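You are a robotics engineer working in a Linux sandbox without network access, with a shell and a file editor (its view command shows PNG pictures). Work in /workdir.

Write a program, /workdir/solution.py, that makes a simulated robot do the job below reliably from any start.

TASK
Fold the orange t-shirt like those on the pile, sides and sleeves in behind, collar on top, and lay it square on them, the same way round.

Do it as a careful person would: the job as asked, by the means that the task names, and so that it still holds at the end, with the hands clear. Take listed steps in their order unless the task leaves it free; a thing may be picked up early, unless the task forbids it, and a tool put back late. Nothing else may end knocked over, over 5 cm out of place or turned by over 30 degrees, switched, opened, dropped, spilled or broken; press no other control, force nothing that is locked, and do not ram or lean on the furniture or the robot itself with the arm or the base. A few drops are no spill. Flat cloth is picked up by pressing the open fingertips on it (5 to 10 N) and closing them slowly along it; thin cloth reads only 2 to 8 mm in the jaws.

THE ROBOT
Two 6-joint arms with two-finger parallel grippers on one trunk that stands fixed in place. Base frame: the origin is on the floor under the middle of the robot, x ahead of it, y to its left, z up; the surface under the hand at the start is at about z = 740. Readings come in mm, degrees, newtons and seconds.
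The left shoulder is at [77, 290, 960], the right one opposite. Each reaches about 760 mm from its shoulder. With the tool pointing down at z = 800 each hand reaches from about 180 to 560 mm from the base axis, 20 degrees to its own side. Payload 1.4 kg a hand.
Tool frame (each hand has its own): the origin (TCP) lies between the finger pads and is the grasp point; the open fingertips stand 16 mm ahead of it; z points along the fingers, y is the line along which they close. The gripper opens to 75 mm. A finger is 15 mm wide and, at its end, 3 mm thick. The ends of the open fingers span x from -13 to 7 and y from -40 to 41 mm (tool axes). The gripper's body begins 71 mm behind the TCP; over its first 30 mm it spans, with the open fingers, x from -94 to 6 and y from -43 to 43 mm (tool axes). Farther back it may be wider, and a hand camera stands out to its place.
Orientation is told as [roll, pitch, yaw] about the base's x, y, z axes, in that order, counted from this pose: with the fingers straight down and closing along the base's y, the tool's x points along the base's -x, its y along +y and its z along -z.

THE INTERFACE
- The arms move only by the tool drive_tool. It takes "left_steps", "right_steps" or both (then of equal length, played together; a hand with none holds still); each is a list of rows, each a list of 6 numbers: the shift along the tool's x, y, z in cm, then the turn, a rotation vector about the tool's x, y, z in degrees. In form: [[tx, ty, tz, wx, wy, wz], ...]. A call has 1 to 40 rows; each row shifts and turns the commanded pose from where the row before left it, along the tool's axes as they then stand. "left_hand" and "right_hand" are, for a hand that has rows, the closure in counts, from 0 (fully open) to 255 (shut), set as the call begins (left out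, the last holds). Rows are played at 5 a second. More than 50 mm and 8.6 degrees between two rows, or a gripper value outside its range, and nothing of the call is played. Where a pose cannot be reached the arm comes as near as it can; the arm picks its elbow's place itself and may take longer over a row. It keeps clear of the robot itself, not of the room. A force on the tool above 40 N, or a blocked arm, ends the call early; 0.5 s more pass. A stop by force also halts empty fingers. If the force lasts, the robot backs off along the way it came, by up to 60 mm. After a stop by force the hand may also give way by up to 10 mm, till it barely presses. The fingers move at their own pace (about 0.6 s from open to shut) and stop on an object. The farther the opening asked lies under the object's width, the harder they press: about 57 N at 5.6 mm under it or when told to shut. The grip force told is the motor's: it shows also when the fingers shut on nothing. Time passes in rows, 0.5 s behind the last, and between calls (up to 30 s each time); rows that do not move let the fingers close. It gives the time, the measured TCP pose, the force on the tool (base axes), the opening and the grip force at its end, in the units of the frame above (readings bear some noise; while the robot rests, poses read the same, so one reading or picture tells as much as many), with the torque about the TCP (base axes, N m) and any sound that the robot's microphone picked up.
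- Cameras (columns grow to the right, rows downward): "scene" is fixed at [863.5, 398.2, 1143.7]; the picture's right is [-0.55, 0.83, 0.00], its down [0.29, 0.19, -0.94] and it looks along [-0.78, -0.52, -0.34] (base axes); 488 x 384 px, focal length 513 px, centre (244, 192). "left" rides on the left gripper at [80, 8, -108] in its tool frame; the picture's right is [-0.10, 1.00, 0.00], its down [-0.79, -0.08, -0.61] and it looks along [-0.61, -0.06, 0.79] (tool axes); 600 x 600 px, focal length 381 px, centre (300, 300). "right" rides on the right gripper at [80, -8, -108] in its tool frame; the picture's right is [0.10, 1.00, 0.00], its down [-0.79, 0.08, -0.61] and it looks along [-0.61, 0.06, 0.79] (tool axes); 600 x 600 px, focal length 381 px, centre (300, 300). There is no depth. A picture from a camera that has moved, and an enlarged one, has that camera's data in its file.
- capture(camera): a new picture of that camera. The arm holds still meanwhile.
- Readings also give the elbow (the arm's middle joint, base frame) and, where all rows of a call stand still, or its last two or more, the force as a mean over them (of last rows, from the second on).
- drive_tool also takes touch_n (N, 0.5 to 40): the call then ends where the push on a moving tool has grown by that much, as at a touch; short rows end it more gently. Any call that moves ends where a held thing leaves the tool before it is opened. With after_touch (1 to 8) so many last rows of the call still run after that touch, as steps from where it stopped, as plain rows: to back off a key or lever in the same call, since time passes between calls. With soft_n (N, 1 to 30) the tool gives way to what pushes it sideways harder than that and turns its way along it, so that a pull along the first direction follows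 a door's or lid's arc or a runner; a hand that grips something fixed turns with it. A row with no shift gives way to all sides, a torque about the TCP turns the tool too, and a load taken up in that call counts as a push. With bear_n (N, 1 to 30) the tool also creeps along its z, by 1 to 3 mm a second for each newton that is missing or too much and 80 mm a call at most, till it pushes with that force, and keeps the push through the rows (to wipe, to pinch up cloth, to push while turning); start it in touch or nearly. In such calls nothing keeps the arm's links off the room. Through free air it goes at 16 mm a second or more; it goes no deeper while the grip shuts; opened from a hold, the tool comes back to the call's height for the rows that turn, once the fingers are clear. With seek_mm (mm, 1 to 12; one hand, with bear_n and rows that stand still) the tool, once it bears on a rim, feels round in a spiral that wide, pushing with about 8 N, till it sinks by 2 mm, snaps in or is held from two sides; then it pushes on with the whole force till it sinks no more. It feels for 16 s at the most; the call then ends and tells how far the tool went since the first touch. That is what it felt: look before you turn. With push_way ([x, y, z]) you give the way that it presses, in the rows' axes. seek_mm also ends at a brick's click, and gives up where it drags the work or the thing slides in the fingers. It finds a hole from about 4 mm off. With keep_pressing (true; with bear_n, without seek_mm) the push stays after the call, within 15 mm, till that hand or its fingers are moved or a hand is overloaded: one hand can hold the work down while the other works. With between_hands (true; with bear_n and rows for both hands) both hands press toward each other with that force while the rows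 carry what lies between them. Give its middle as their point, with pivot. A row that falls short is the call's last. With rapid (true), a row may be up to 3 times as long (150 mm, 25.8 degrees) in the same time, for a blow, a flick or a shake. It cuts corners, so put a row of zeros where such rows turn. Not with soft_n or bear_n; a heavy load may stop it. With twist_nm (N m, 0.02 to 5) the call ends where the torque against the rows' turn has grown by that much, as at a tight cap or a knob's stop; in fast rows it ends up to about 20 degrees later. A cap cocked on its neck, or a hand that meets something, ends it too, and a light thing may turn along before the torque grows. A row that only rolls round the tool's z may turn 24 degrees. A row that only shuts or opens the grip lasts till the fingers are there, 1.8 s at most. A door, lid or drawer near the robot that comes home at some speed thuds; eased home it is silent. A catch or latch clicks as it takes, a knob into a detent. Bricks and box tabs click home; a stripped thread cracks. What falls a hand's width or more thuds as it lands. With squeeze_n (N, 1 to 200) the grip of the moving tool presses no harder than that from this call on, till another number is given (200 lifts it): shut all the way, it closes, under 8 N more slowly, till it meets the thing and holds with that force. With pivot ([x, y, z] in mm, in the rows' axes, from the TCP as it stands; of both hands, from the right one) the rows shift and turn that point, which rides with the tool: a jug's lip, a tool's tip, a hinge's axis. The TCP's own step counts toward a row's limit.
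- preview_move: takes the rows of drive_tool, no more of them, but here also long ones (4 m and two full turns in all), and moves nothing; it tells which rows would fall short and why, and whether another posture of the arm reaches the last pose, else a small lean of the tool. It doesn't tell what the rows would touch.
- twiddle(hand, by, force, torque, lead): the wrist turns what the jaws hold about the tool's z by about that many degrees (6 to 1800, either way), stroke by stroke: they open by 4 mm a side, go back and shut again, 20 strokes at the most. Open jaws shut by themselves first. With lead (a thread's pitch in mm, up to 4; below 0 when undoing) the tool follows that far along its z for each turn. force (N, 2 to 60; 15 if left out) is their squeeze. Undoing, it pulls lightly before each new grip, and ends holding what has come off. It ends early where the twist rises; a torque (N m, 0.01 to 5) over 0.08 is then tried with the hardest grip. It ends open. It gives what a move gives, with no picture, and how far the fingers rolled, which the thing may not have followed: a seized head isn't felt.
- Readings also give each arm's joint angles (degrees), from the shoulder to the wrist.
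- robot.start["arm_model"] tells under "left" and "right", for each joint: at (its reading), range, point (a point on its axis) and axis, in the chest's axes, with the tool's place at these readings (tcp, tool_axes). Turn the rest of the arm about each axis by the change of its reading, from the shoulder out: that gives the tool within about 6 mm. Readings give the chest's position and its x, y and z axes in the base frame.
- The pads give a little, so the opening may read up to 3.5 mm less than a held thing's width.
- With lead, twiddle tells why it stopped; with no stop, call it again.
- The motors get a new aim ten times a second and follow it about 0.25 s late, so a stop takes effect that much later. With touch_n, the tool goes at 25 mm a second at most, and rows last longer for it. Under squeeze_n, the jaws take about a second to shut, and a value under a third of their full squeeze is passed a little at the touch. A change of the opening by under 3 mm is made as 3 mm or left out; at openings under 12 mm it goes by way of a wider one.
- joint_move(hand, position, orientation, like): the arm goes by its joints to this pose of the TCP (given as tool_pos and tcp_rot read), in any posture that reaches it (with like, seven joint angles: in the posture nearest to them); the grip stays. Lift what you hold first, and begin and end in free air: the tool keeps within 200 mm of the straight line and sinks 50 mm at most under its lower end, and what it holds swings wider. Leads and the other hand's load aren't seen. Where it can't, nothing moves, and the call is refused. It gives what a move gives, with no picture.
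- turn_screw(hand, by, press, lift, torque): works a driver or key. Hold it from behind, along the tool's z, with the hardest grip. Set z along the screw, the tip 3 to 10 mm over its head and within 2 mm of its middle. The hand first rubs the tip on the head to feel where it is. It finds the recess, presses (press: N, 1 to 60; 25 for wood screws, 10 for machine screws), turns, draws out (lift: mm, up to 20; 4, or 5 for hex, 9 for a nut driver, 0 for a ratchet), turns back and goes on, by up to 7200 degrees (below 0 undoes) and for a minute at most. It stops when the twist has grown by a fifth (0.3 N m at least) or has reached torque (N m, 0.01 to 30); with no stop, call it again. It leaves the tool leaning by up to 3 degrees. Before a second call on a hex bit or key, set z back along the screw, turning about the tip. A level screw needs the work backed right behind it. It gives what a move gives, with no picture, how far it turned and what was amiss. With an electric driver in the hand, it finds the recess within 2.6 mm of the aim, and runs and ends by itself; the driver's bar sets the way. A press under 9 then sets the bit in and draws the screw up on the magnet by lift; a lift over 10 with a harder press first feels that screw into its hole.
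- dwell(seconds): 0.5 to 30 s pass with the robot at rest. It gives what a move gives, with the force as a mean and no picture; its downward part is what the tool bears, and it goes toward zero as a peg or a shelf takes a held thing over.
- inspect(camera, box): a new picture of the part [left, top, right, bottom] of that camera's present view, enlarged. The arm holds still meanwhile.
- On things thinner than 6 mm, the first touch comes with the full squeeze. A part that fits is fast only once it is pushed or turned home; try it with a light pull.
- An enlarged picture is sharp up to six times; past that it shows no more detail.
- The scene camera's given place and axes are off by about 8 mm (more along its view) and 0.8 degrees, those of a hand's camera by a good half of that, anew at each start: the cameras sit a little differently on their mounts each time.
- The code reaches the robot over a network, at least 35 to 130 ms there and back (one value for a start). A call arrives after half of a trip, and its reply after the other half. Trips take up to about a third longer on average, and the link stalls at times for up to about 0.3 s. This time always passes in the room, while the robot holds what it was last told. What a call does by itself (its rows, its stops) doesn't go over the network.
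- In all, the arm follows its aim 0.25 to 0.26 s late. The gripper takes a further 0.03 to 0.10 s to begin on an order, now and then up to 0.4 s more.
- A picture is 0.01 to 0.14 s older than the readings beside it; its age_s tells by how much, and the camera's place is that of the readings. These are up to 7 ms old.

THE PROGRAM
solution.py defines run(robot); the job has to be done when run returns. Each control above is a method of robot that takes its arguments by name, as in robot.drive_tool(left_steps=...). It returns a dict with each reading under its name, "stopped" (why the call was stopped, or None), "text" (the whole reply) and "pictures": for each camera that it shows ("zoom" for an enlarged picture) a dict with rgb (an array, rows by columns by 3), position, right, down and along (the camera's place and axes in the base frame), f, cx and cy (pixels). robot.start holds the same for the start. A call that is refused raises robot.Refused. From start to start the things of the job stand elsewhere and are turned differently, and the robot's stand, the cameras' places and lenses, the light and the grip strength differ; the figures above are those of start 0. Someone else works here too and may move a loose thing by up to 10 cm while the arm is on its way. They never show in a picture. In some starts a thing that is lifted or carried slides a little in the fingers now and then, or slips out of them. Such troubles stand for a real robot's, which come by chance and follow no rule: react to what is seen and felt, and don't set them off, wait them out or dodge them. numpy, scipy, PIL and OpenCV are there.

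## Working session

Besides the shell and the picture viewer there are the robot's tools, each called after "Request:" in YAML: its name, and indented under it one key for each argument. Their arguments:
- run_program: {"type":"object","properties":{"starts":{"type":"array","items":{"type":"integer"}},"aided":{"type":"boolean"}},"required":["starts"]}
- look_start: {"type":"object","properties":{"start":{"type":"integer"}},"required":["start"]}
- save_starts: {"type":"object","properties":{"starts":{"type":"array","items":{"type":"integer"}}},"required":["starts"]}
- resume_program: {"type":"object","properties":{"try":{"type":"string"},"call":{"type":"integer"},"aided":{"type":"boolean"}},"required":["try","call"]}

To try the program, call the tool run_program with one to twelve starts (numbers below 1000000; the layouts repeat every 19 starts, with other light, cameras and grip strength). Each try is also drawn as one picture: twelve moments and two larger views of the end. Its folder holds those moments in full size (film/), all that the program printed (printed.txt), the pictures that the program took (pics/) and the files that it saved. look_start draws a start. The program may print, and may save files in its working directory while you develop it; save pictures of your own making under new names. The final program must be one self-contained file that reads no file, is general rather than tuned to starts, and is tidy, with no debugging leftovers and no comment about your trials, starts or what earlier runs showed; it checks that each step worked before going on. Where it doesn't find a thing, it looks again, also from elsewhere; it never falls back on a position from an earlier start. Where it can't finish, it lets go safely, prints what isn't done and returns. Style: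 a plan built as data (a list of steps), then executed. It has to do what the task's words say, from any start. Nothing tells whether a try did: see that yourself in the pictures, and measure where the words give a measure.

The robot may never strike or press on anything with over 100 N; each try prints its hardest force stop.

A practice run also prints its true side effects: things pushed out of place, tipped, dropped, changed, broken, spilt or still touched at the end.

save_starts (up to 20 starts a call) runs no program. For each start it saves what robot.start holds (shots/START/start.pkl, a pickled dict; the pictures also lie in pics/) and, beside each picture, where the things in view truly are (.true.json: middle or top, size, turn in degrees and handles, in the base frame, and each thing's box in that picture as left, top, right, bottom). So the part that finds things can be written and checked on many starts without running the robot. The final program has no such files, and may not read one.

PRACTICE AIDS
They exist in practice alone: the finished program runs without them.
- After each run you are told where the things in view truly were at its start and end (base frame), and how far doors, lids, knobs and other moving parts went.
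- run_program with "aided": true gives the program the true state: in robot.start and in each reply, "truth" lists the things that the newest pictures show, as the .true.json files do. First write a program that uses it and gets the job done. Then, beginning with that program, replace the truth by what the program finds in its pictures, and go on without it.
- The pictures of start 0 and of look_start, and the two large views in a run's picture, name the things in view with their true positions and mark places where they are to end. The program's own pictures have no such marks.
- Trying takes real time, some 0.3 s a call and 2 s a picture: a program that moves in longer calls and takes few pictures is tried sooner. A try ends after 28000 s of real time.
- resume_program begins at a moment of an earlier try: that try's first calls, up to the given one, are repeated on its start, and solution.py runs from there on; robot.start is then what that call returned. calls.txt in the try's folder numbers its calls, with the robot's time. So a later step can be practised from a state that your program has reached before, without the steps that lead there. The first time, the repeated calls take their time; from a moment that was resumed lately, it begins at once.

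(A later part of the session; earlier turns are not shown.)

```bash
cd /workdir; wc -l src/*.py; cat src/job.py
```

```text
  283 src/cal.py
  278 src/carry.py
  565 src/job.py
  182 src/kin.py
  111 src/look.py
   34 src/plan.py
  254 src/rig.py
  230 src/shirt.py
 1937 total
# ---------------------------------------------------------------- the folds, as ways for the hands

HELD_EDGE, HANGING_HEIGHT = 406.0, 465.0
FOLD_ENDS = np.array([43.0, 400.0])
WORK_HEADINGS = np.r_[16, 24, 32:99:6]


def moved(places, shift=0.0, stretch=0.0):
    apart = unit(places["left"] - places["right"]) if stretch else 0.0
    return {hand: place + shift + SIDE[hand] * apart * stretch / 2 for hand, place in places.items()}


def side_fold_way(places, inward, z, sizes=(1.0, 1.0)):
    """Lifts the fold line till the side hangs free, and brings it back so that the side goes under."""
    sizes, stations = dict(zip(places, sizes)), [station(places, z, 3)]
    for shift, height, stretch, care in ((40, 100, 28, 0.3), (150, 188, 42, 0.1), (145, 170, 44, 0.1), (70, 92, 46, 0.3), (-4, 13, 46, 2)):
        spots = reachable(moved({hand: places[hand] + inward * shift * sizes[hand] for hand in HANDS}, 0, stretch), z + max(height, 32))
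        far = {hand: distance(hand, spots[hand]) > reach_at(z) + 6 for hand in HANDS}
        stations.append(station(spots, {hand: z + max(height * sizes[hand], 32 * far[hand]) for hand in HANDS}, care))
    return stations


def carried_fold_way(places, inward, new_places, new_inward, z):
    """The same fold, but the whole shirt is lifted by its line and laid out anew in another place."""
    sag = norm(new_places["left"] - new_places["right"]) - norm(places["left"] - places["right"])
    stops = [(moved(places, 0, sag - 10), inward, 90, 365)] + [
        (new_places, new_inward, shift, height) for shift, height in ((365, 365), (358, 322), (280, 228))]
    hanging = [station(reachable(moved(spots, towards * shift, 46), z + height), z + height, 0.05)
               for spots, towards, shift, height in stops]
    return side_fold_way(places, inward, z)[:2] + hanging + side_fold_way(new_places, new_inward, z)[3:]


def spreading_way(frame, width, z):
    """Sets the lower end of the hanging shirt down and draws it out, so that the held edge ends at the frame's hem."""
    line = frame.angle + (90 if frame.up[0] > 0 else -90)
    return [station(reachable(abreast(frame.place([down, 0]), line, width), z + height), z + height, care) for down, height, care in
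            ((-50, HANGING_HEIGHT, 0.1), (-45, 415, 0.1), (200, 205, 0.1), (340, 78, 0.3), (HELD_EDGE, 22, 1))]


def half_fold_way(places, z):
    """Lifts the strip by its middle till both halves hang; the growing tilt of the fingers keeps the sleeves in."""
    return [station(moved(places, 0, stretch), z + height, care, tilt)
            for height, stretch, care, tilt in ((0, 0, 6, 44), (110, 6, 2, 58), (265, 10, 2, 74))]


def laying_way(width, pile):
    """Sets the hanging collar down at the pile's collar and lays the rest toward its other end."""
    return [station(abreast(pile.frame.place([down, pile.box[1].mean()]), pile.frame.angle + 90, width), pile.top + height, care, tilt)
            for down, height, care, tilt in
            ((11, 268, 1, 76), (11, 246, 1, 76), (7, 220, 1, 76), (92, 140, 1, 70), (167, 64, 1, 52), (204, 26, 2.5, 44))]


def laying_margin(pile, shifts=0.0):
    """How far within the reach of both hands the pile stands, or would stand after those shifts."""
    margins = []
    for hand in HANDS:
        first, last = (pile.frame.place([down, 50 * SIDE[hand]]) + shifts for down in (10, 207))
        margins += [790 - distance(hand, first), 700 - distance(hand, last), trunk_distance(at_height(last, 860.0)) - 80]
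    return np.min(margins, 0)


def work_area(table, pile):
    """The middle of what both hands reach, a little to the side where the table is and the pile is not."""
    spots = np.array([[450.0, 130.0], [450.0, -130.0]])
    return spots[(10 * np.minimum(table.inside(spots), 100) + pile.gap(spots)).argmax()]


def handy_place(pile, table, taken=(), room=20.0, excess=0.0):
    """The pile, shifted as little as it takes for both hands to reach it (but for an excess) and to leave room at the places taken."""
    shifts = grid(np.arange(-600, 601, 5), np.arange(-600, 601, 5))
    lacks = [35 - excess - laying_margin(pile, shifts)] + [room - pile.gap(place - shifts) for place in taken]
    lacks += [lack for corner in pile.corners(0)[:4, :2] for lack in (
        -2 * table.inside(corner + shifts), np.minimum(*(distance(hand, corner + shifts) for hand in HANDS)) - 735 - excess)]
    return pile.shifted(shifts[(20 * np.maximum(lacks, 0).sum(0) + norm(shifts)).argmin()])


def place_aside(pile, table):
    """The pile, shifted if it stands where the shirt is to be spread."""
    middle = work_area(table, pile)
    return pile if pile.gap(middle) > 85 else handy_place(pile, table, [middle], 280, 70)


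def reach_at(z):
    return np.interp(z, [762, 770, 790, 810, 850, 900, 1000, 1100, 1250], [662, 690, 700, 728, 760, 776, 776, 762, 705])


def reachable(places, z):
    """The places, moved (together, if that will do) till the hands reach them at that height, clear of the trunk."""
    shifts = grid(np.arange(-240, 241, 6), np.arange(-240, 241, 6))

    def least_shift(spots):
        lacks = [lack for hand, spot in spots.items() for lack in (
            distance(hand, spot + shifts) - reach_at(z), 180 - distance(hand, spot + shifts),
            50 - trunk_distance(at_height(spot + shifts, 860.0)))]
        return shifts[(8 * np.maximum(lacks, 0).sum(0) + norm(shifts)).argmin()]

    return {hand: place + least_shift({hand: place}) for hand, place in moved(places, least_shift(places)).items()}


def best_frames(angles, margins_of):
    """For each heading the cost and the frame in which a list of margins (mm) is met best; the cheapest first."""
    middles, found = grid(np.arange(260, 600, 10), np.arange(-350, 450, 10)), []
    for angle in angles:
        margins = margins_of(lambda *own: middles + Frame((0, 0), angle, MIDDLE).place(own), angle)
        cost = sum(np.exp(np.minimum(-margin / 14, 30)) for margin in margins)
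        found.append((cost.min(), Frame(middles[cost.argmin()], angle, MIDDLE)))
    return sorted(found, key=lambda one: one[0])


def fold_hands(angle):
    """The hands that take a fold line's collar end and hem end, for a shirt with that heading."""
    return HANDS if way(angle)[1] > 0 else HANDS[::-1]


def first_side(angle):
    return 1 if way(angle)[1] > 0 else -1


def fold_places(frame, line, hands):
    """Where those hands take the ends of a fold line, and the direction from it to the shirt's middle."""
    return dict(zip(hands, frame.place(line))), -np.sign(line[0][1]) * frame.left


def find_work_place(table, pile):
    """The frame in which the shirt is best folded: on the table, off the pile and with all folds in reach."""
    pile = place_aside(pile, table)
    later = pile if laying_margin(pile) > 0 else handy_place(pile, table)

    def gap(places):
        return np.minimum(pile.gap(places), later.gap(places))

    def margins_of(at, angle):
        (upper, lower), first = fold_hands(angle), first_side(angle)
        yield from (pinch_margin(upper, at(45, -76 * first), angle), pinch_margin(lower, at(400, -76 * first), angle),
                    pinch_margin(upper, at(20, 76 * first), angle), at(425, 76 * first)[:, 0] - 212,
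                    table.inside(at(400, -76 * first)) - 25, 3 * (table.inside(at(100, 85 * first)) - 14),
                    pile.gap(at(212, 0)) - 190, gap(at(212, 0)) - 130, gap(at(424, 0)) - 20, 150 - np.abs(at(212, 0)[:, 1]),
                    50 - abs(angle), 60 - abs(wrap(angle - pile.frame.angle)))
        for side, hand in zip((1, -1), HANDS):
            yield from (pinch_margin(hand, at(220, 55 * side), angle + 90), table.inside(at(424, 90 * side)) + 22,
                        table.inside(at(20, 90 * side)) + 12, table.inside(at(424, BODY_SIDE * side)) + 70,
                        pile.gap(at(424, 130 * side)), gap(at(424, 90 * side)) - 25, gap(at(15, 90 * side)) - 25,
                        pile.gap(at(280, 130 * side)), pile.gap(at(150, 200 * side)))

    checked = []
    for cost, frame in best_frames(np.r_[WORK_HEADINGS, -WORK_HEADINGS], margins_of):
        side, z = -first_side(frame.angle), pile.bottom
        ways = (side_fold_way(*fold_places(frame, [[45, 76 * side], [400, 76 * side]], fold_hands(frame.angle)), z),
                half_fold_way({hand: frame.place([220, 55 * SIDE[hand]]) for hand in HANDS}, z))
        try:
            checked.append((cost + sum(Carry(stations, pile.floor).cost for stations in ways) / 3, frame))
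        except Trouble:
            continue
        if len(checked) == 4:
            break
    if not checked:
        raise Trouble("there is no place where both hands could fold the shirt")
    return min(checked, key=lambda one: one[0])[1]


def spreading_places(table, pile, width, toward, slant):
    """Frames in which to lay the shirt out, toward the robot or away, with its loose end slanting to a side (or 0)."""
    def margins_of(at, angle):
        for hand in HANDS:
            side = SIDE[hand] if toward else -SIDE[hand]
            first, last = at(-45, side * width / 2), at(HELD_EDGE, side * width / 2)
            yield from (reach_at(pile.bottom + 430) + 10 - distance(hand, first), distance(hand, first) - 170, first[:, 0] - 180,
                        reach_at(pile.bottom + 22) - distance(hand, last), distance(hand, last) - 200, last[:, 0] - 225,
                        pile.gap(last) - 35, pile.gap(at(212, 205 * side)), pile.gap(at(60, 205 * side)),
                        pile.gap(at(212 + 90 * side, 0)) - 100, table.inside(last) + 10, table.inside(at(20, 90 * side)),
                        pinch_margin(hand, at(30, 130 * side)), 355 * way(angle)[1] * slant - 100 * abs(slant))

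    return [frame for _, frame in best_frames(np.arange(-30, 31, 5) + (0 if toward else 180), margins_of)[:5]]


# ---------------------------------------------------------------- the job

class Unseen(Trouble):
    """The shirt is in none of the shots."""


class Job:
    def __init__(self, robot):
        self.rig = Rig(robot)
        self.table = self.pile = self.pile_as_found = self.work_place = self.shirt = self.strip = self.top_print = None
        self.folded, self.trailing, self.edges_held = [], None, []
        self.on_pile = self.laid = False
        self.first_folds = self.lays = self.slides = 0

    @property
    def z(self):
        return self.rig.table_z

    # ---- looking

    def survey(self):
        """Looks the table over, calibrates the hands on it and finds the pile and the shirt."""
        rig, shots = self.rig, []
        if not rig.calibration.shots:
            shots += [rig.shot_of(hand, rig.robot.start["pictures"][hand]) for hand in HANDS]
        rig.travel(dict.fromkeys(HANDS, OVERLOOK), FULL_OPENING)
        shots += [rig.shoot(hand) for hand in HANDS]
        for ahead, aside in ((430, 280), (200, 600), (750, 200)):
            for side in (1, -1):
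                shots += look_at(rig, around((ahead, aside * side), 380))
            rig.calibration.refine()
            table, view = Table(shots, self.z), TopView(shots, TABLE_CHART, self.z + 35)
            patches = [Cloth(view, mask) for mask in patches_of(view, table)[:3]]
            for patch in sorted(patches, key=lambda cloth: -cloth.print_score):
                try:
                    self.pile, self.table = Pile(rig, patch.middle, table), table
                except Trouble:
                    continue
                self.work_place = find_work_place(self.table, self.pile)
                return
        raise Trouble("the pile is not to be seen")

    def find_shirt(self):
        """Looks for the shirt on the table; where it is not there, it lies on the pile and is taken off again."""
        if not self.on_pile:
            with contextlib.suppress(Unseen):
                return self.look(self.work_place.place(MIDDLE), 300)
        self.on_pile = False
        self.fetch(self.pile.frame.place(grid([120, 185], [-45, 0, 45])), self.pile.top + 12)

    def shirt_in(self, shots, chart):
        view = TopView(shots, chart, self.z + 6 + 4 * len(self.folded), self.pile.corners(9))
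        masks = [mask for mask in patches_of(view, self.table) if cv2.erode(mask.astype(np.uint8), disc(26 / chart.step)).any()]
        if not masks:
            raise Unseen("the shirt is not to be seen")
        return Cloth(view, masks[0], self.folded)

    def look(self, centre, radius):
        """Finds the shirt about that place, with more shots for as long as a part of its rim is out of sight."""
        shots, wanted, self.shirt = [], around(centre, radius), None
        for elsewhere in ((430, 300), (430, -300), (650, 0), None):
            shots += look_at(self.rig, wanted)
            self.pile.follow(shots[-2:])
            try:
                rough = self.shirt_in(shots, TABLE_CHART)
            except Unseen:
                if elsewhere is None:
                    raise
                wanted = around(elsewhere, 380)
                continue
            self.shirt = self.shirt_in(shots, chart_around(rough.middle, 400))
            unseen = self.shirt.unseen_rim()
            unseen = unseen[(self.table.inside(unseen) > 12) & (self.pile.gap(unseen) > 45)]
            if len(unseen) < 3:
                return
            wanted = np.vstack([around(spot, 70)[::5] for spot in unseen[::len(unseen) // 6 + 1]])

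    # ---- spreading the shirt out

    def in_the_open(self, places, margin):
        return (self.table.inside(places) > margin) & (self.pile.gap(places) > margin + 21)

    def line_is_flat(self, side):
        """Whether the shirt has its full length that far from its middle, as far as the table shows it."""
        collar, hem = self.shirt.ends(side)
        hem_shows = self.in_the_open(self.shirt.frame.place([np.nan_to_num(hem), side]), 6)
        return bool(abs(collar - np.interp(abs(side), *OUTLINE[:5].T[::-1])) < 20
                    and abs(hem - SHIRT_LENGTH - 4) < (24 if hem_shows else 45))

    def band_is_flat(self):
        """Whether the middle band of the shirt, which will show in the end, lies flat with its front up."""
        return bool(self.shirt and self.shirt.frame and all(map(self.line_is_flat, (-56, 0, 56)))
                    and np.all(np.abs(self.shirt.print_offset) < [25, 20]))

    def side_is_spread(self, side, least=120):
        shows = {down: self.in_the_open(self.shirt.frame.place([down, 130 * side]), 0) for down in (80, 150, 250, 370)}
        return all(self.shirt.edge(side, down) > (least if shown else least - 22) for down, shown in shows.items())

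    def is_spread(self):
        """Whether the shirt lies ready for folding; one lift alone, or a last one by the hem, leaves pleats in it."""
        if len(self.edges_held) < 2 or self.edges_held[-1] == 0 or not self.band_is_flat():
            return False
< truncated 6 characters >  held, first = self.edges_held[-1], first_side(self.work_place.angle)
        least = {held: 120 if held == first else 85}
        return all(self.side_is_spread(side, least.get(side, max(146 - 2 * len(self.edges_held), 120))) for side in (1, -1))

    def heap_floor(self, places):
        """How high the pile, or the shirt while it is crumpled, may reach at these places."""
        shirt = self.shirt
        height = np.interp(shirt.mask.sum() * shirt.chart.step ** 2, [60000, 100000], [38, 0])
        return np.maximum(self.pile.floor(places), self.z + np.minimum(shirt.chart.read(shirt.depth, places), height))

    def free_rim(self):
        """Places just inside the shirt's rim where the fingers can press on the table."""
        points = self.shirt.inset(18)
        points = points[self.in_the_open(points, 14)]
        if not len(points):
            raise Trouble("no part of the shirt lies free on the table")
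        return points

    def corner_pairs(self, leading=None, width=150, line=None, limit=np.inf):
        """Places for the hands, the best first: the two corners that lead in a direction, or else the cloth's two ends.

        They lie at least that width apart; with a line, the left hand's place lies that far along it from the other.
        To lead beyond the limit is of no account.
        """
        points = self.free_rim()
        lines = points[:, None] - points
        merit = norm(lines)
        fits = (np.outer(*(pinch_margin(hand, points) > 0 for hand in HANDS)) & (lines[..., 1] > -0.35 * norm(lines))
                & ((norm(lines) if line is None else lines @ line) > width))
        if leading is not None:
            lead = np.minimum(points @ leading, limit)
            merit = lead[:, None] + lead + (0.8 if line is None else 1.3) * np.abs(lines @ across(leading))
            fits &= merit > merit.max(initial=-np.inf) - 120
        for _ in range(6):
            if fits.any():
                pair = points[list(np.unravel_index(np.where(fits, merit + 0.05 * lines[..., 1], -np.inf).argmax(), fits.shape))]
                fits &= ~np.outer(*(norm(points - place) < 25 for place in pair))
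                yield dict(zip(HANDS, pair))

    def holds(self):
        """Edges of the shirt with places for the hands, the best first: its sides (1 and -1) and its hem (0) take turns."""
        frame, first = self.shirt.frame, first_side(self.work_place.angle)
        if frame:
            easier, used = 1 if frame.left[1] > 0 else -1, self.edges_held[-2:] or self.folded[:1]
            for edge in sorted((first * easier, -first * easier, 0), key=lambda one: (one in used[-1:], one in used)):
                pairs = (self.corner_pairs(edge * frame.left, 220, first * frame.up, edge * frame.left @ frame.origin + 128)
                         if edge else self.corner_pairs(-frame.up))
                yield from ((edge, places) for places in pairs)
        if self.trailing is not None:
            for leading in (self.trailing, across(self.trailing), -across(self.trailing)):
                yield from ((None, places) for places in self.corner_pairs(leading, width=240))
        yield from ((None, places) for places in self.corner_pairs())

    def pull_taut(self, stop):
        """Moves the hands apart till the cloth pulls on them, and gives the width at which it just hangs straight."""
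        rig = self.rig
        widths = np.arange(stop[4], 640, 35)
        carry = Carry([np.r_[stop[:4], width, stop[5:]] for width in widths], self.pile.floor, 90, HANDS, rig.held(HANDS))
        for index, width in enumerate(widths):
            if index:
                carry.go_to(rig, index)
            pull = (rig.force("right") - rig.force("left"))[:2] @ way(stop[3]) / 2
            if pull > 2.6:
                break
        return width - min(45, 9 * max(pull - 1.5, 0))

    def spread(self):
        """Takes the shirt up by two corners, lets it hang and lays it out with its print on top."""
        rig, shirt, z = self.rig, self.shirt, self.z
        above = np.array([430.0, self.work_place.place(MIDDLE)[1] / 2])
        for edge, places in self.holds():
            hanging = abreast(above, 90, norm(places["left"] - places["right"]) - 20)
            try:
                carry = Carry([station(places, z, 1), station(places, z + 150, 0.1), station(hanging, z + HANGING_HEIGHT, 0.5)],
                              self.heap_floor, 90)
                break
            except Trouble:
                continue
        else:
            return self.fetch(self.free_rim(), z)
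        self.edges_held.append(edge)
        self.folded, self.trailing = [], None
        top_faces_away = (carry.stations[0, :2] - shirt.middle) @ across(way(carry.stations[0, 3])) > 0
        carry.pick_up(rig, 38)
        carry.go_to(rig, -1)
        width = self.pull_taut(carry.stations[-1])
        frames = spreading_places(self.table, self.pile, width, top_faces_away == shirt.front_up,
                                  first_side(self.work_place.angle) * (edge == 0))
        hanging = station(abreast(above, 90, width), z + HANGING_HEIGHT)
        carry = first_carry(([hanging] + spreading_way(frame, width, z) for frame in frames), self.pile.floor, 90, HANDS, rig.held(HANDS))
        carry.lay_down(rig, 30)
        first, last = carry.stations[[1, -1], :2]
        self.trailing = unit(first - last)
        self.look(last + 200 * self.trailing, 320)

    # ---- folding

    def sides_are_folded(self, count):
        def is_right(side):
            if side not in self.folded:
                return self.side_is_spread(side, max(138 - 3 * self.first_folds, 115))
            return all(abs(self.shirt.edge(side, down) - STRIP_SIDE) < 22 for down in range(60, 390, 40))

        return len(self.folded) == count and self.band_is_flat() and is_right(1) and is_right(-1)

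    def fold_first_side(self):
        """Folds a side, with its sleeve, in behind while it takes the shirt to the work place."""
        side, half = first_side(self.work_place.angle), self.pile.size[1] / 2
        if abs(wrap(self.shirt.frame.angle - self.work_place.angle)) > 105:
            return self.spread()
        self.first_folds += 1
        self.tuck_under(side, [half - 20 + side * np.clip(self.shirt.print_offset[1], -6, 6), half - 17], self.work_place)

    def fold_second_side(self):
        side, width = -self.folded[0], self.pile.size[1]
        self.tuck_under(side, [width - less - np.mean([self.shirt.edge(-side, down) for down in downs])
                               for less, downs in ((26, (70, 110, 150)), (26, (290, 330, 370)))])

    def tuck_under(self, side, outs, new_frame=None):
        """Folds a side under, along a line that lies that far out at the collar and at the hem."""
        hands, outs = fold_hands(self.work_place.angle), side * np.array(outs)
        ends = np.array([self.shirt.ends(out)[end] for end, out in enumerate(outs)]) + [22, -24]

        def way_from(insets):
            here = fold_places(self.shirt.frame, np.c_[ends + insets, outs], hands)
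            if new_frame is None:
                return side_fold_way(*here, self.z, (1.06, 0.76))
            return carried_fold_way(*here, *fold_places(new_frame, np.c_[FOLD_ENDS + insets, outs], hands), self.z)

        try:
            if not np.all(np.abs(ends - FOLD_ENDS) < 45):
                raise Trouble("the fold line is not laid out")
            carry = first_carry(map(way_from, ((0, 0), (18, 0), (0, -18), (36, 0), (0, -36))), self.pile.floor)
        except Trouble:
            return self.spread()
        carry.pick_up(self.rig, 44)
        self.trailing, self.edges_held = None, [side] if new_frame else []
        carry.lay_down(self.rig, 20)
        self.folded = [side] if new_frame else [-side, side]
        self.look((new_frame or self.shirt.frame).place(MIDDLE), 290)

    def half_fold_carry(self):
        shirt, pile = self.shirt, self.pile
        down = shirt.ends(0)[0] - OUTLINE[0, 0] + pile.size[0] + 2

        def way_from(inset):
            places = {hand: shirt.frame.place([down, SIDE[hand] * (shirt.edge(SIDE[hand], down) - inset)]) for hand in HANDS}
            lift = half_fold_way(places, self.z)
            return lift + laying_way(lift[-1][4], pile)

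        return first_carry(map(way_from, (36, 30, 24, 19)), pile.floor, easy=32)

    def fold_and_lay(self):
        """Lifts the strip by its middle, so that the lower half goes behind, and lays it on the pile."""
        rig = self.rig
        self.follow_pile()
        try:
            carry = self.half_fold_carry()
        except Trouble:
            return self.slide_pile_nearer() if laying_margin(self.pile) < 25 else self.spread()
        carry.pick_up(rig, 68, ALL_LAYERS)
        if min(map(rig.width, HANDS)) < ALL_LAYERS:
            raise Trouble("the hands have not got all layers of the shirt")
        self.folded, self.strip, self.shirt = [], self.shirt, None
        carry.go_to(rig, 2, 140)
        carry.go_to(rig, 4, 140)
        carry.trim(rig)
        carry.lay_down(rig, sweep=-32 * self.pile.frame.up)
        self.on_pile, self.first_folds, self.lays = True, 0, self.lays + 1
        self.inspect()

    def faults(self):
        """How the shirt on the pile differs from a neat one, each measure as a share of what may pass."""
        pile = self.pile
        shots = [shot for side in (-55, 55) for shot in look_at(self.rig, around(pile.middle + side * pile.frame.left, 135))]
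        height, self.top_print = locate_print(shots, pile.middle, pile.top + 30)
        if self.top_print is None:
            return [np.inf]
        frame = self.strip.frame.carried(self.strip.print_frame, self.top_print)
        view = TopView(shots, chart_around(pile.middle, 260), pile.top + 18)
        rim = rim_of(patches_of(view, self.table)[0], view.chart)[0]
        collar, chest = pile.frame.own(frame.place([OUTLINE[0], PRINT_MIDDLE])) - [OUTLINE[0], PRINT_MIDDLE]
        return np.abs([(height - pile.top - 27) / 16, wrap(frame.angle - pile.frame.angle) / 8, collar[1] / 20,
                       chest[1] / 20, (chest[0] + 2) / 21, pile.gap(rim).max() / 20])

    def inspect(self, allowance=0.0):
        self.laid = max(self.faults()) < 0.95 + 0.1 * self.lays + allowance

    # ---- a pile that is in the way or out of reach

    def follow_pile(self, shift=(0.0, 0.0)):
        """Finds the pile again by the print on its top, after about that shift."""
        pile = self.pile
        for share, radius in ((1, 190), (0.4, 190), (0, 260)):
            likely = pile.shifted(share * np.array(shift))
            height, top_print = locate_print(look_at(self.rig, around(likely.middle, radius)),
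                                             likely.frame.place(PRINT_MIDDLE), pile.top + 35 * self.on_pile)
            if top_print:
                break
        else:
            raise Trouble("the pile is not to be seen")
        if self.on_pile:
            pile.frame, self.top_print = pile.frame.carried(self.top_print or top_print, top_print), top_print
        else:
            pile.frame, pile.top = top_print, height

    def slide_pile(self, goal, angle):
        """Gives the pile a push toward a goal and heading; where no hand gets behind it, it is drawn along by its top."""
        self.pile_as_found = self.pile_as_found or self.pile.shifted(0.0)
        self.slides += 1
        shift = (0.0, 0.0)
        try:
            shift = push(self.rig, self.pile, goal, angle)
        except OutOfReach:
            if self.on_pile:
                raise
            shift = drag(self.rig, self.pile, goal)
        finally:
            self.follow_pile(shift)

    def parking_place(self):
        return place_aside(self.pile_as_found or self.pile, self.table)

    def has_free_table(self):
        return self.shirt is not None and norm(self.pile.middle - self.parking_place().middle) < 12 + 3 * self.slides

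    def slide_pile_aside(self):
        self.slide_pile(self.parking_place().middle, self.parking_place().frame.angle)

    def pile_is_in_reach(self):
        return self.sides_are_folded(2) and laying_margin(self.pile) > (15 if self.pile_as_found else 0)

    def slide_pile_nearer(self):
        self.slide_pile(handy_place(self.pile, self.table, self.shirt.rim[::8]).middle, self.shirt.frame.angle)

    def pile_is_in_place(self):
        return not self.pile_as_found or norm(self.pile.middle - self.pile_as_found.middle) < 22

    def slide_pile_back(self):
        self.slide_pile(self.pile_as_found.middle, self.pile_as_found.frame.angle)
        if self.laid and self.pile_is_in_place():
            self.inspect(0.4)

    # ---- after trouble

    def fetch(self, points, z):
        """Takes the shirt by one of these points with one hand, where both cannot get at it."""
        merits = {hand: np.minimum(pinch_margin(hand, points), 40) * 5 + norm(points - points.mean(0)) for hand in HANDS}
        hand = max(HANDS, key=lambda one: merits[one].max())
        place = points[merits[hand].argmax()]
        Carry([station({hand: place}, z + height) for height in (0, 60)], self.pile.floor, 0, (hand,)).pick_up(self.rig, 40)
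        self.draw_out(hand)

    def draw_out(self, hand):
        """Lays what one hand holds out in a line across the work place."""
        rig, middle = self.rig, self.work_place.place(MIDDLE)
        place, onward = pose_of(hand, rig.joints(hand))[0], way(62 * SIDE[hand])
        stops = [(place[:2], place[2] - self.z + 10), (place[:2], 380), (middle - 230 * onward, 500),
                 (middle - 230 * onward, 440), (middle, 220), (middle + 240 * onward, 30)]
        self.folded, self.trailing = [], None
        Carry([station(reachable({hand: spot}, self.z + height), self.z + height) for spot, height in stops],
              self.pile.floor, 0, (hand,), rig.held((hand,))).lay_down(rig, 36)
        self.look(middle, 340)

    def let_go(self, hands=HANDS):
        rig = self.rig
        rig.set_fingers(hands, 36)
        rig.follow({hand: shifted_if_possible(hand, rig.joints(hand)[None], 50 * UP) for hand in hands})

    def recover(self):
        """Puts down whatever the hands still hold, and looks again."""
        rig = self.rig
        holding = [hand for hand in HANDS[::-1] if holds_cloth(rig, hand) and rig.tip(hand)[2] > self.z + 40][:1]
        self.let_go([hand for hand in HANDS if hand not in holding])
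        if holding:
            rig.travel({OTHER[holding[0]]: PARKED})
            self.draw_out(holding[0])
        elif self.work_place and not self.on_pile:
            self.look(self.work_place.place(MIDDLE), 340)

    def attempt(self, action):
        """Does a step; whatever goes wrong in it, the hands are to get free again."""
        for next_action in (action, Job.recover, Job.recover, Job.let_go):
            try:
                return next_action(self)
            except Exception as trouble:
                print("Trouble:", trouble)
                self.shirt = None
```

```bash
cd /workdir; cat src/plan.py; cat dev/mk.sh; cat /tmp/r42.py; cat dev/r3.py
```

```text
# ---------------------------------------------------------------- the plan

Step = collections.namedtuple("Step", "aim action is_done tries")

PLAN = [
    Step("find the pile", Job.survey, lambda job: job.work_place is not None, 3),
    Step("find the shirt", Job.find_shirt, lambda job: job.shirt is not None, 12),
    Step("slide the pile aside, if it is in the way", Job.slide_pile_aside, Job.has_free_table, 40),
    Step("spread the shirt out, print up", Job.spread, Job.is_spread, 36),
    Step("fold one side and its sleeve in behind", Job.fold_first_side, lambda job: job.sides_are_folded(1), 14),
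    Step("fold the other side and its sleeve in behind", Job.fold_second_side, lambda job: job.sides_are_folded(2), 11),
    Step("slide the pile nearer, if both hands cannot reach it", Job.slide_pile_nearer, Job.pile_is_in_reach, 40),
    Step("fold the shirt in half and lay it square on the pile", Job.fold_and_lay, lambda job: job.laid, 8),
    Step("leave the pile where it stood", Job.slide_pile_back, lambda job: job.laid and job.pile_is_in_place(), 20),
]
TIDYING = [Step("leave the pile where it stood", Job.slide_pile_back, Job.pile_is_in_place, 10)]


def execute(plan, job):
    """Always goes on from the last step whose result is there to be seen; gives the steps that are left undone."""
    tries = collections.Counter()
    while True:
        left = list(itertools.takewhile(lambda step: not step.is_done(job), plan[::-1]))[::-1]
        if not left or any(tries[step] >= step.tries for step in left):
            return left
        tries[left[0]] += 1
        job.attempt(left[0].action)


def run(robot):
    job = Job(robot)
    left = execute(PLAN, job)[:-1] + execute(TIDYING, job)
    print("Not done: " + "; ".join(step.aim for step in left) if left else "The shirt lies folded on the pile.")
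cd /workdir; cat src/kin.py src/cal.py src/rig.py src/look.py src/shirt.py src/carry.py src/job.py src/plan.py dev/harness.py dev/hooks.py - > solution.py
def run(robot):
    job=Job(robot);job.survey();home=job.pile.shifted(0.)
    goal={11:(300,-470),15:place_aside(job.pile,job.table).middle}.get(START%19,handy_place(job.pile,job.table).middle)
    for g,a in ((np.array(goal),job.work_place.angle if START%19!=15 else home.frame.angle),(home.middle,home.frame.angle)):
        for k in range(4):
            if norm(job.pile.middle-g)<22: break
            try: job.slide_pile(g,a)
            except Trouble as e: print('Trouble',e);job.let_go()
CAP=2500
class _Cap(BaseException): pass
@hook(Job,'attempt')
def _(old,s,action):
    name=action.__name__ if action.__name__!='<lambda>' else 'hooked'
    if time.time()-_T0>CAP+{'fold_second_side':120,'slide_pile_nearer':300,'fold_and_lay':500,'slide_pile_back':900}.get(name,0): raise _Cap
    tag(f"  {name.replace('fold_','').ljust(6,'_')} real {time.time()-_T0:.0f}")
    old(s,getattr(Job,name))
_run=run
def run(robot):
    try: _run(robot)
    except _Cap: log('DONE capped')
```

```bash
cd /workdir; cat src/carry.py
```

```text
# ---------------------------------------------------------------- handling cloth

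STIFFNESS = np.array([100.0, 100.0, 135.0, 50.0, 35.0, 35.0])      # of the joints, N m a radian
PINCH_FORCE = -6.5 * UP
LEAST_CLOTH, THIN_PINCH, ALL_LAYERS = 0.7, 2.45, 4.4              # what the jaws read with that in them
PARKED = np.array([-70.0, -22.0, 100.0, 78.0, 90.0, 0.0])
HOVER = np.array([0.0, 0.0, 55.0, 0.0, 0.0, 0.0])


def shifted(hand, joints, shift):
    place, axes = pose_of(hand, joints)
    return joints_for(hand, place + shift, axes)


def shifted_if_possible(hand, track, shift):
    other = shifted(hand, track, shift)
    return np.where(slack(other)[:, None] > 1, other, track)


def pressed(hand, joints, force):
    """The joint angles to ask for, so that the soft arm presses with that force at this pose."""
    levers = (pose_of(hand, joints + np.eye(6) * 0.1)[0] - pose_of(hand, joints)[0]) / math.radians(0.1) / 1000
    return joints + np.degrees(levers @ force / STIFFNESS)


def miss_of(rig, hand):
    """What the hand lacks of the place that it was sent to."""
    return np.clip(pose_of(hand, rig.joints(hand))[0] - rig.tip(hand), -15, 15)


def holds_cloth(rig, hand):
    return LEAST_CLOTH < rig.width(hand) < 17.0


def check_hold(rig, hands):
    for hand in hands:
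        if not holds_cloth(rig, hand):
            raise Trouble(f"the {hand} hand holds no cloth")


def press_and_shut(rig, goals, opening):
    """Presses the open fingertips on the cloth and shuts them along it."""
    rig.follow({hand: shifted(hand, joints, 24 * UP)[None] for hand, joints in goals.items()}, opening=opening)
    skid = {hand: 9.0 * pose_of(hand, joints)[1][:, 2] * [1, 1, 0] for hand, joints in goals.items()}
    aims = {hand: shifted(hand, joints, miss_of(rig, hand) * [1, 1, 0.6] - skid[hand]) for hand, joints in goals.items()}
    rig.play({hand: np.array([shifted(hand, joints, 16 * UP), shifted(hand, joints, 5 * UP),
                              pressed(hand, joints, PINCH_FORCE / 2), pressed(hand, joints, PINCH_FORCE)])
              for hand, joints in aims.items()})
    rig.set_fingers(goals, 0.0)
    rig.play({hand: np.array([aims[hand], shifted(hand, joints, 10 * UP)]) for hand, joints in goals.items()})


def pinch(rig, goals, opening, enough):
    """Pinches the cloth up; a hand that gets too little of it tries again with its fingers farther apart."""
    press_and_shut(rig, goals, opening)
    for wider in (12, 24):
        again = {hand: joints for hand, joints in goals.items() if rig.width(hand) < enough}
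        if again:
            rig.set_fingers(again, 24.0)
            press_and_shut(rig, again, min(opening + wider, FULL_OPENING))
    check_hold(rig, goals)


def pinch_margin(hand, places, yaw=None):
    """Roughly how far the places lie within the hand's reach for a pinch with about that yaw."""
    twist = 0.0 if yaw is None else np.abs(wrap(yaw - outward(hand, places), 180)) - 15
    reach = np.interp(twist, [0, 30, 45, 60, 75, 90], [665, 648, 622, 592, 548, 518])
    from_trunk = trunk_distance(at_height(places, 860.0)) - 105
    return np.minimum(reach - distance(hand, places), np.minimum(from_trunk, distance(hand, places) - 200))


def station(places, heights, care=0.0, tilt=0.0):
    """A stop on the hands' way: their middle, the line between them, how much their attitude matters, and their tilt."""
    heights = heights if isinstance(heights, dict) else dict.fromkeys(places, heights)
    ends = [at_height(places[hand], heights[hand]) for hand in HANDS if hand in places]
    line = ends[0] - ends[-1]
    return np.r_[np.mean(ends, 0), heading(line), norm(line[:2]), line[2], care, tilt]


def abreast(middle, angle, width):
    return {hand: middle + SIDE[hand] * way(angle) * width / 2 for hand in HANDS}


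class Carry:
    """The way of one or both hands through stations; without twist the fingers close across the line between them.

    It begins with a pinch at the first station, unless the hands hold on already at the joint angles `held`.
    """

    def __init__(self, stations, floor, twist=0.0, hands=HANDS, held=None):
        self.stations = stations = np.array(stations)
        stations[:, 3] = np.unwrap(stations[:, 3], period=360)
        legs = np.abs(np.diff(stations, axis=0))
        self.marks = np.r_[0, np.cumsum(np.ceil((norm(legs[:, :3]) + legs[:, 4] / 2) / 90 + legs[:, 3] / 40 + 1e-6))].astype(int)
        way_points = np.column_stack([np.interp(np.arange(self.marks[-1] + 1), self.marks, column) for column in stations.T])
        half = at_height(way(way_points[:, 3]) * way_points[:, 4:5], way_points[:, 5]) / 2
        paths = {hand: np.c_[way_points[:, :3] + SIDE[hand] * half, way_points[:, [3, 6, 7]] + [twist, 0, 0]] for hand in hands}
        plans, trouble = [], None
        for lead_in, pinches in [({hand: paths[hand][:1] for hand in hands}, [])] if held else self.approaches(paths):
            try:
                tracks, cost = plan_tracks({hand: np.vstack([lead_in[hand], path[1:], path[-1] + HOVER])
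                                            for hand, path in paths.items()}, floor, held)
            except Trouble as refusal:
                trouble = refusal
                continue
            plans.append((cost + 4 * len(pinches[1:]), tracks, pinches))
            if stations[0, 4] > 240:
                break
        if not plans:
            raise trouble
        self.cost, self.tracks, self.pinches = min(plans, key=lambda plan: plan[0])
        self.marks += self.pinches[-1][0] if self.pinches else 0
        self.at = self.marks[0] if self.pinches else -1

    @staticmethod
    def approaches(paths):
        """Waypoints up to the first station, and who pinches at which: together, or in turn."""
        yield {hand: [path[0] + HOVER, path[0]] for hand, path in paths.items()}, [(1, tuple(paths))]
        for first in paths if len(paths) == 2 else ():
            second, loose = OTHER[first], np.array([1, 1, 1, 1, 0.05, 1])
            here, there = paths[first][0], paths[second][0]
            waiting = [there * loose + [0, SIDE[second] * aside, height, 0, 0, 0] for aside, height in ((150, 150), (150, 150), (50, 90))]
            yield ({first: [here + HOVER, here] + [here * loose + HOVER / 5] * 3,
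                    second: waiting + [there + HOVER, there]}, [(1, (first,)), (4, (second,))])

    def pick_up(self, rig, opening, enough=THIN_PINCH):
        rig.travel({hand: self.tracks[hand][0] if hand in self.tracks else PARKED for hand in HANDS}, opening)
        done = 0
        for index, hands in self.pinches:
            if index > done + 1:
                rig.follow({hand: track[np.r_[done + 1:index, index - (hand in hands)]] for hand, track in self.tracks.items()})
            pinch(rig, {hand: self.tracks[hand][index] for hand in hands}, opening, enough)
            done = index

    def go_to(self, rig, stop, speed=TRAVEL_SPEED):
        rig.follow({hand: track[self.at + 1:self.marks[stop] + 1] for hand, track in self.tracks.items()}, speed)
        self.at = self.marks[stop]
        check_hold(rig, self.tracks)

    def trim(self, rig):
        """Shifts the rest of the way by what the hands lack of their places, but leaves the pull on the cloth as it is.

        Cloth leaves the jaws the way that it was pinched, so it hangs off to the side to which they have turned since.
        """
        misses = {hand: miss_of(rig, hand) for hand in HANDS}
        line = unit(rig.tip("left") - rig.tip("right"))
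        pull = line * ((misses["left"] - misses["right"]) @ line) / 2
        axes = {hand: pose_of(hand, track)[1] for hand, track in self.tracks.items()}
        sway = np.mean([axes[hand] @ -axes[hand][index, 2] for index, hands in self.pinches for hand in hands], 0) @ line
        for hand, track in self.tracks.items():
            self.tracks[hand] = shifted_if_possible(hand, track, misses[hand] - SIDE[hand] * pull - np.outer(54 * sway, line))

    def lay_down(self, rig, opening=24.0, sweep=(0.0, 0.0)):
        """Goes to the end and draws the opened fingers off the cloth; a sweep tips the pinched ridge over that way."""
        self.go_to(rig, -1)
        rig.set_fingers(self.tracks, opening)
        ways = {}
        for hand, track in self.tracks.items():
            back = -pose_of(hand, track[-2])[1][:, 2]
            shifts = np.outer([10, 28, 0], back) + np.outer([0.15, 1, 1], at_height(sweep, 0))
            ways[hand] = shifted_if_possible(hand, track[[-2, -2, -1]], shifts)
        rig.follow(ways)


def first_carry(options, *arguments, easy=np.inf):
    """The first of several lists of stations that the arms can follow with ease, or else the easiest."""
    found, trouble = [], Trouble("there is no way to take hold of the shirt")
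    for stations in options:
        try:
            found.append(Carry(stations, *arguments))
        except Trouble as refusal:
            trouble = refusal
        if found and found[-1].cost < easy:
            break
    if not found:
        raise trouble
    return min(found, key=lambda carry: carry.cost + 3 * found.index(carry))


# ---------------------------------------------------------------- sliding the pile

STROKE_ATTITUDES = grid(np.arange(-180, 180, 10), [0, 10, 18, 24, 28, 32, 37, 43, 50], np.arange(-100, 101, 25))
HAND_CORNERS = np.vstack([grid([-97, 3], [-12, 12], [-87]) * share for share in (0.2, 0.4, 0.7)]       # from the fingertips
                         + [grid([-97, -47, 3], [-43, 0, 43], [-87]), grid([50, 101], [-24, 24], [-100])])
PILE_GYRATION, PACKET_HEIGHT = 150.0, 50.0
DRAG_PRESS, DRAG_PULL = 12.0, 6.0


class OutOfReach(Trouble):
    """No hand can make a stroke."""


def stroke(points, floor, cost_of):
    """The hand, and its joint angles from above through the points and up again, in the attitude that costs least."""
    found = []
    for hand in HANDS:
        axes = attitude(*(STROKE_ATTITUDES + [outward(hand, points.mean(0)), 0, 0]).T)
        places = np.repeat(np.vstack([points[0], points, points[-1]])[:, None], len(axes), 1)
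        places[[0, -1]] += 70 * UP - 40 * axes[..., 2]
        joints, costs = joints_for(hand, places, axes), cost_of(axes)
        fits = np.flatnonzero(np.isfinite(costs) & (slack(joints) > 3.0).all(0))
        found += [(costs[k] + 60 / slack(joints[:, k]).min(), hand, joints[:, k])
                  for k in fits[has_room(hand, joints[:, fits], floor).all(0)]]
    if not found:
        raise OutOfReach("no hand can slide the pile that way")
    return min(found, key=lambda one: one[0])[1:]


def drag(rig, pile, goal):
    """Presses the shut fingers on the pile, ahead of its middle and as upright as can be, and draws it along; gives the shift."""
    shift = goal - pile.middle
    spots, onward = pile.frame.place(grid(*(np.linspace(low + 36, high - 36, 15) for low, high in pile.box))), unit(shift)
    beyond = np.maximum(np.minimum(*(distance(hand, spots) for hand in HANDS)) - 656, 0)
    first = spots[(spots @ onward - 3 * np.abs((spots - pile.middle) @ across(onward)) - 6 * beyond).argmax()]
    hand, track = stroke(at_height(through([first, first + shift + 6 * onward], 8), pile.top), pile.floor,
                         lambda axes: 100 * norm(axes[:, :2, 2]))
    rig.travel({hand: track[0], OTHER[hand]: PARKED}, 0.0)
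    rig.follow({hand: [shifted(hand, track[1], 20 * UP), track[1], pressed(hand, track[1], -DRAG_PRESS * UP)]}, 100)
    rig.follow({hand: [pressed(hand, joints, at_height(DRAG_PULL * onward, -DRAG_PRESS)) for joints in track[1:-1]]}, 50)
    rig.follow({hand: [pressed(hand, track[-2], -DRAG_PRESS * UP), shifted(hand, track[-2], 20 * UP), track[-1]]})
    return shift


def pushes(pile, goal, angle):
    """Places on the pile's edges and short shifts that take it toward a goal and heading; first those that keep it near."""
    lack, found = goal - pile.middle, []
    for axis, sign, slant, longest in itertools.product((0, 1), (1, -1), (0, 20), (85, 45)):
        inward = sign * pile.frame.axes[axis]
        onward = turned(inward, np.clip(wrap(heading(lack) - heading(inward)), -slant, slant))
        shift = onward * min(lack @ onward, longest)
        turn_by = np.clip(wrap(angle - pile.frame.angle), -norm(shift) / 15, norm(shift) / 15)
        for offset in np.linspace(-1, 1, 13) * (pile.size[1 - axis] / 2 - 22) if lack @ inward > 10 else ():
            lever = offset * across(inward) - inward * pile.size[axis] / 2
            skew = turn_by - math.degrees(across(lever) @ shift / PILE_GYRATION ** 2)
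            found.append((math.hypot(norm(lack - shift), 4 * skew) + 0.5 * norm(pile.middle + shift), pile.middle + lever, shift))
    return [one[1:] for one in sorted(found, key=lambda one: one[0])]


def pushing_stroke(pile, goal, angle):
    """The best push that a hand can make so low, and leaning so far off, that it touches only the lowest shirt."""
    for first, shift in pushes(pile, goal, angle):
        def overhang(axes):
            corners = at_height(first, pile.bottom) + HAND_CORNERS @ axes.transpose(0, 2, 1)
            depth = np.minimum(-pile.gap(corners), pile.top + PACKET_HEIGHT - corners[..., 2]).max(1)
            return np.where(depth < 4, np.maximum(depth, -8), np.inf)

        back = -30 * unit(shift)
        line = np.vstack([through([first + back, first + shift], 4), first + shift + back])
        with contextlib.suppress(OutOfReach):
            return *stroke(at_height(line, pile.bottom + 5), lambda _: pile.bottom, overhang), shift
    raise OutOfReach("no hand can push the pile that way")


def feel_floor(rig, hand, joints):
    """Lowers the fingertips slowly past that pose, and gives the height at which they come to bear."""
    rig.follow({hand: [shifted(hand, joints, 30 * UP)]}, 120)
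    rig.follow({hand: [joints, pressed(hand, shifted(hand, joints, -4 * UP), -3 * UP)]}, 30)
    return rig.tip(hand)[2]


def push(rig, pile, goal, angle):
    """Pushes the pile a part of its way to the goal, just above the table, and gives the shift."""
    hand, track, shift = pushing_stroke(pile, goal, angle)
    rig.travel({hand: track[0], OTHER[hand]: PARKED}, 0.0)
    first, floor = pose_of(hand, track[1])[0], feel_floor(rig, hand, track[1])
    rise = max(floor + np.interp(distance(hand, first), [400, 520], [7, 3]) - first[2], 0)
    rig.follow({hand: [shifted(hand, track[1], (rise + 24) * UP), shifted(hand, track[1], (rise + 8) * UP)]}, 80)
    if floor > pile.bottom + 17:
        raise Trouble("there is no room for the fingers beside the pile")
    for part in track[1:4], track[4:-1]:
        rig.follow({hand: shifted(hand, part, rise * UP)}, 50)
        if rig.tip(hand)[2] > first[2] + rise + 10:
            rig.follow({hand: track[:1]})
            raise Trouble("the fingers ride up on the lowest shirt")
    rig.follow({hand: track[-1:]})
    return shift
```

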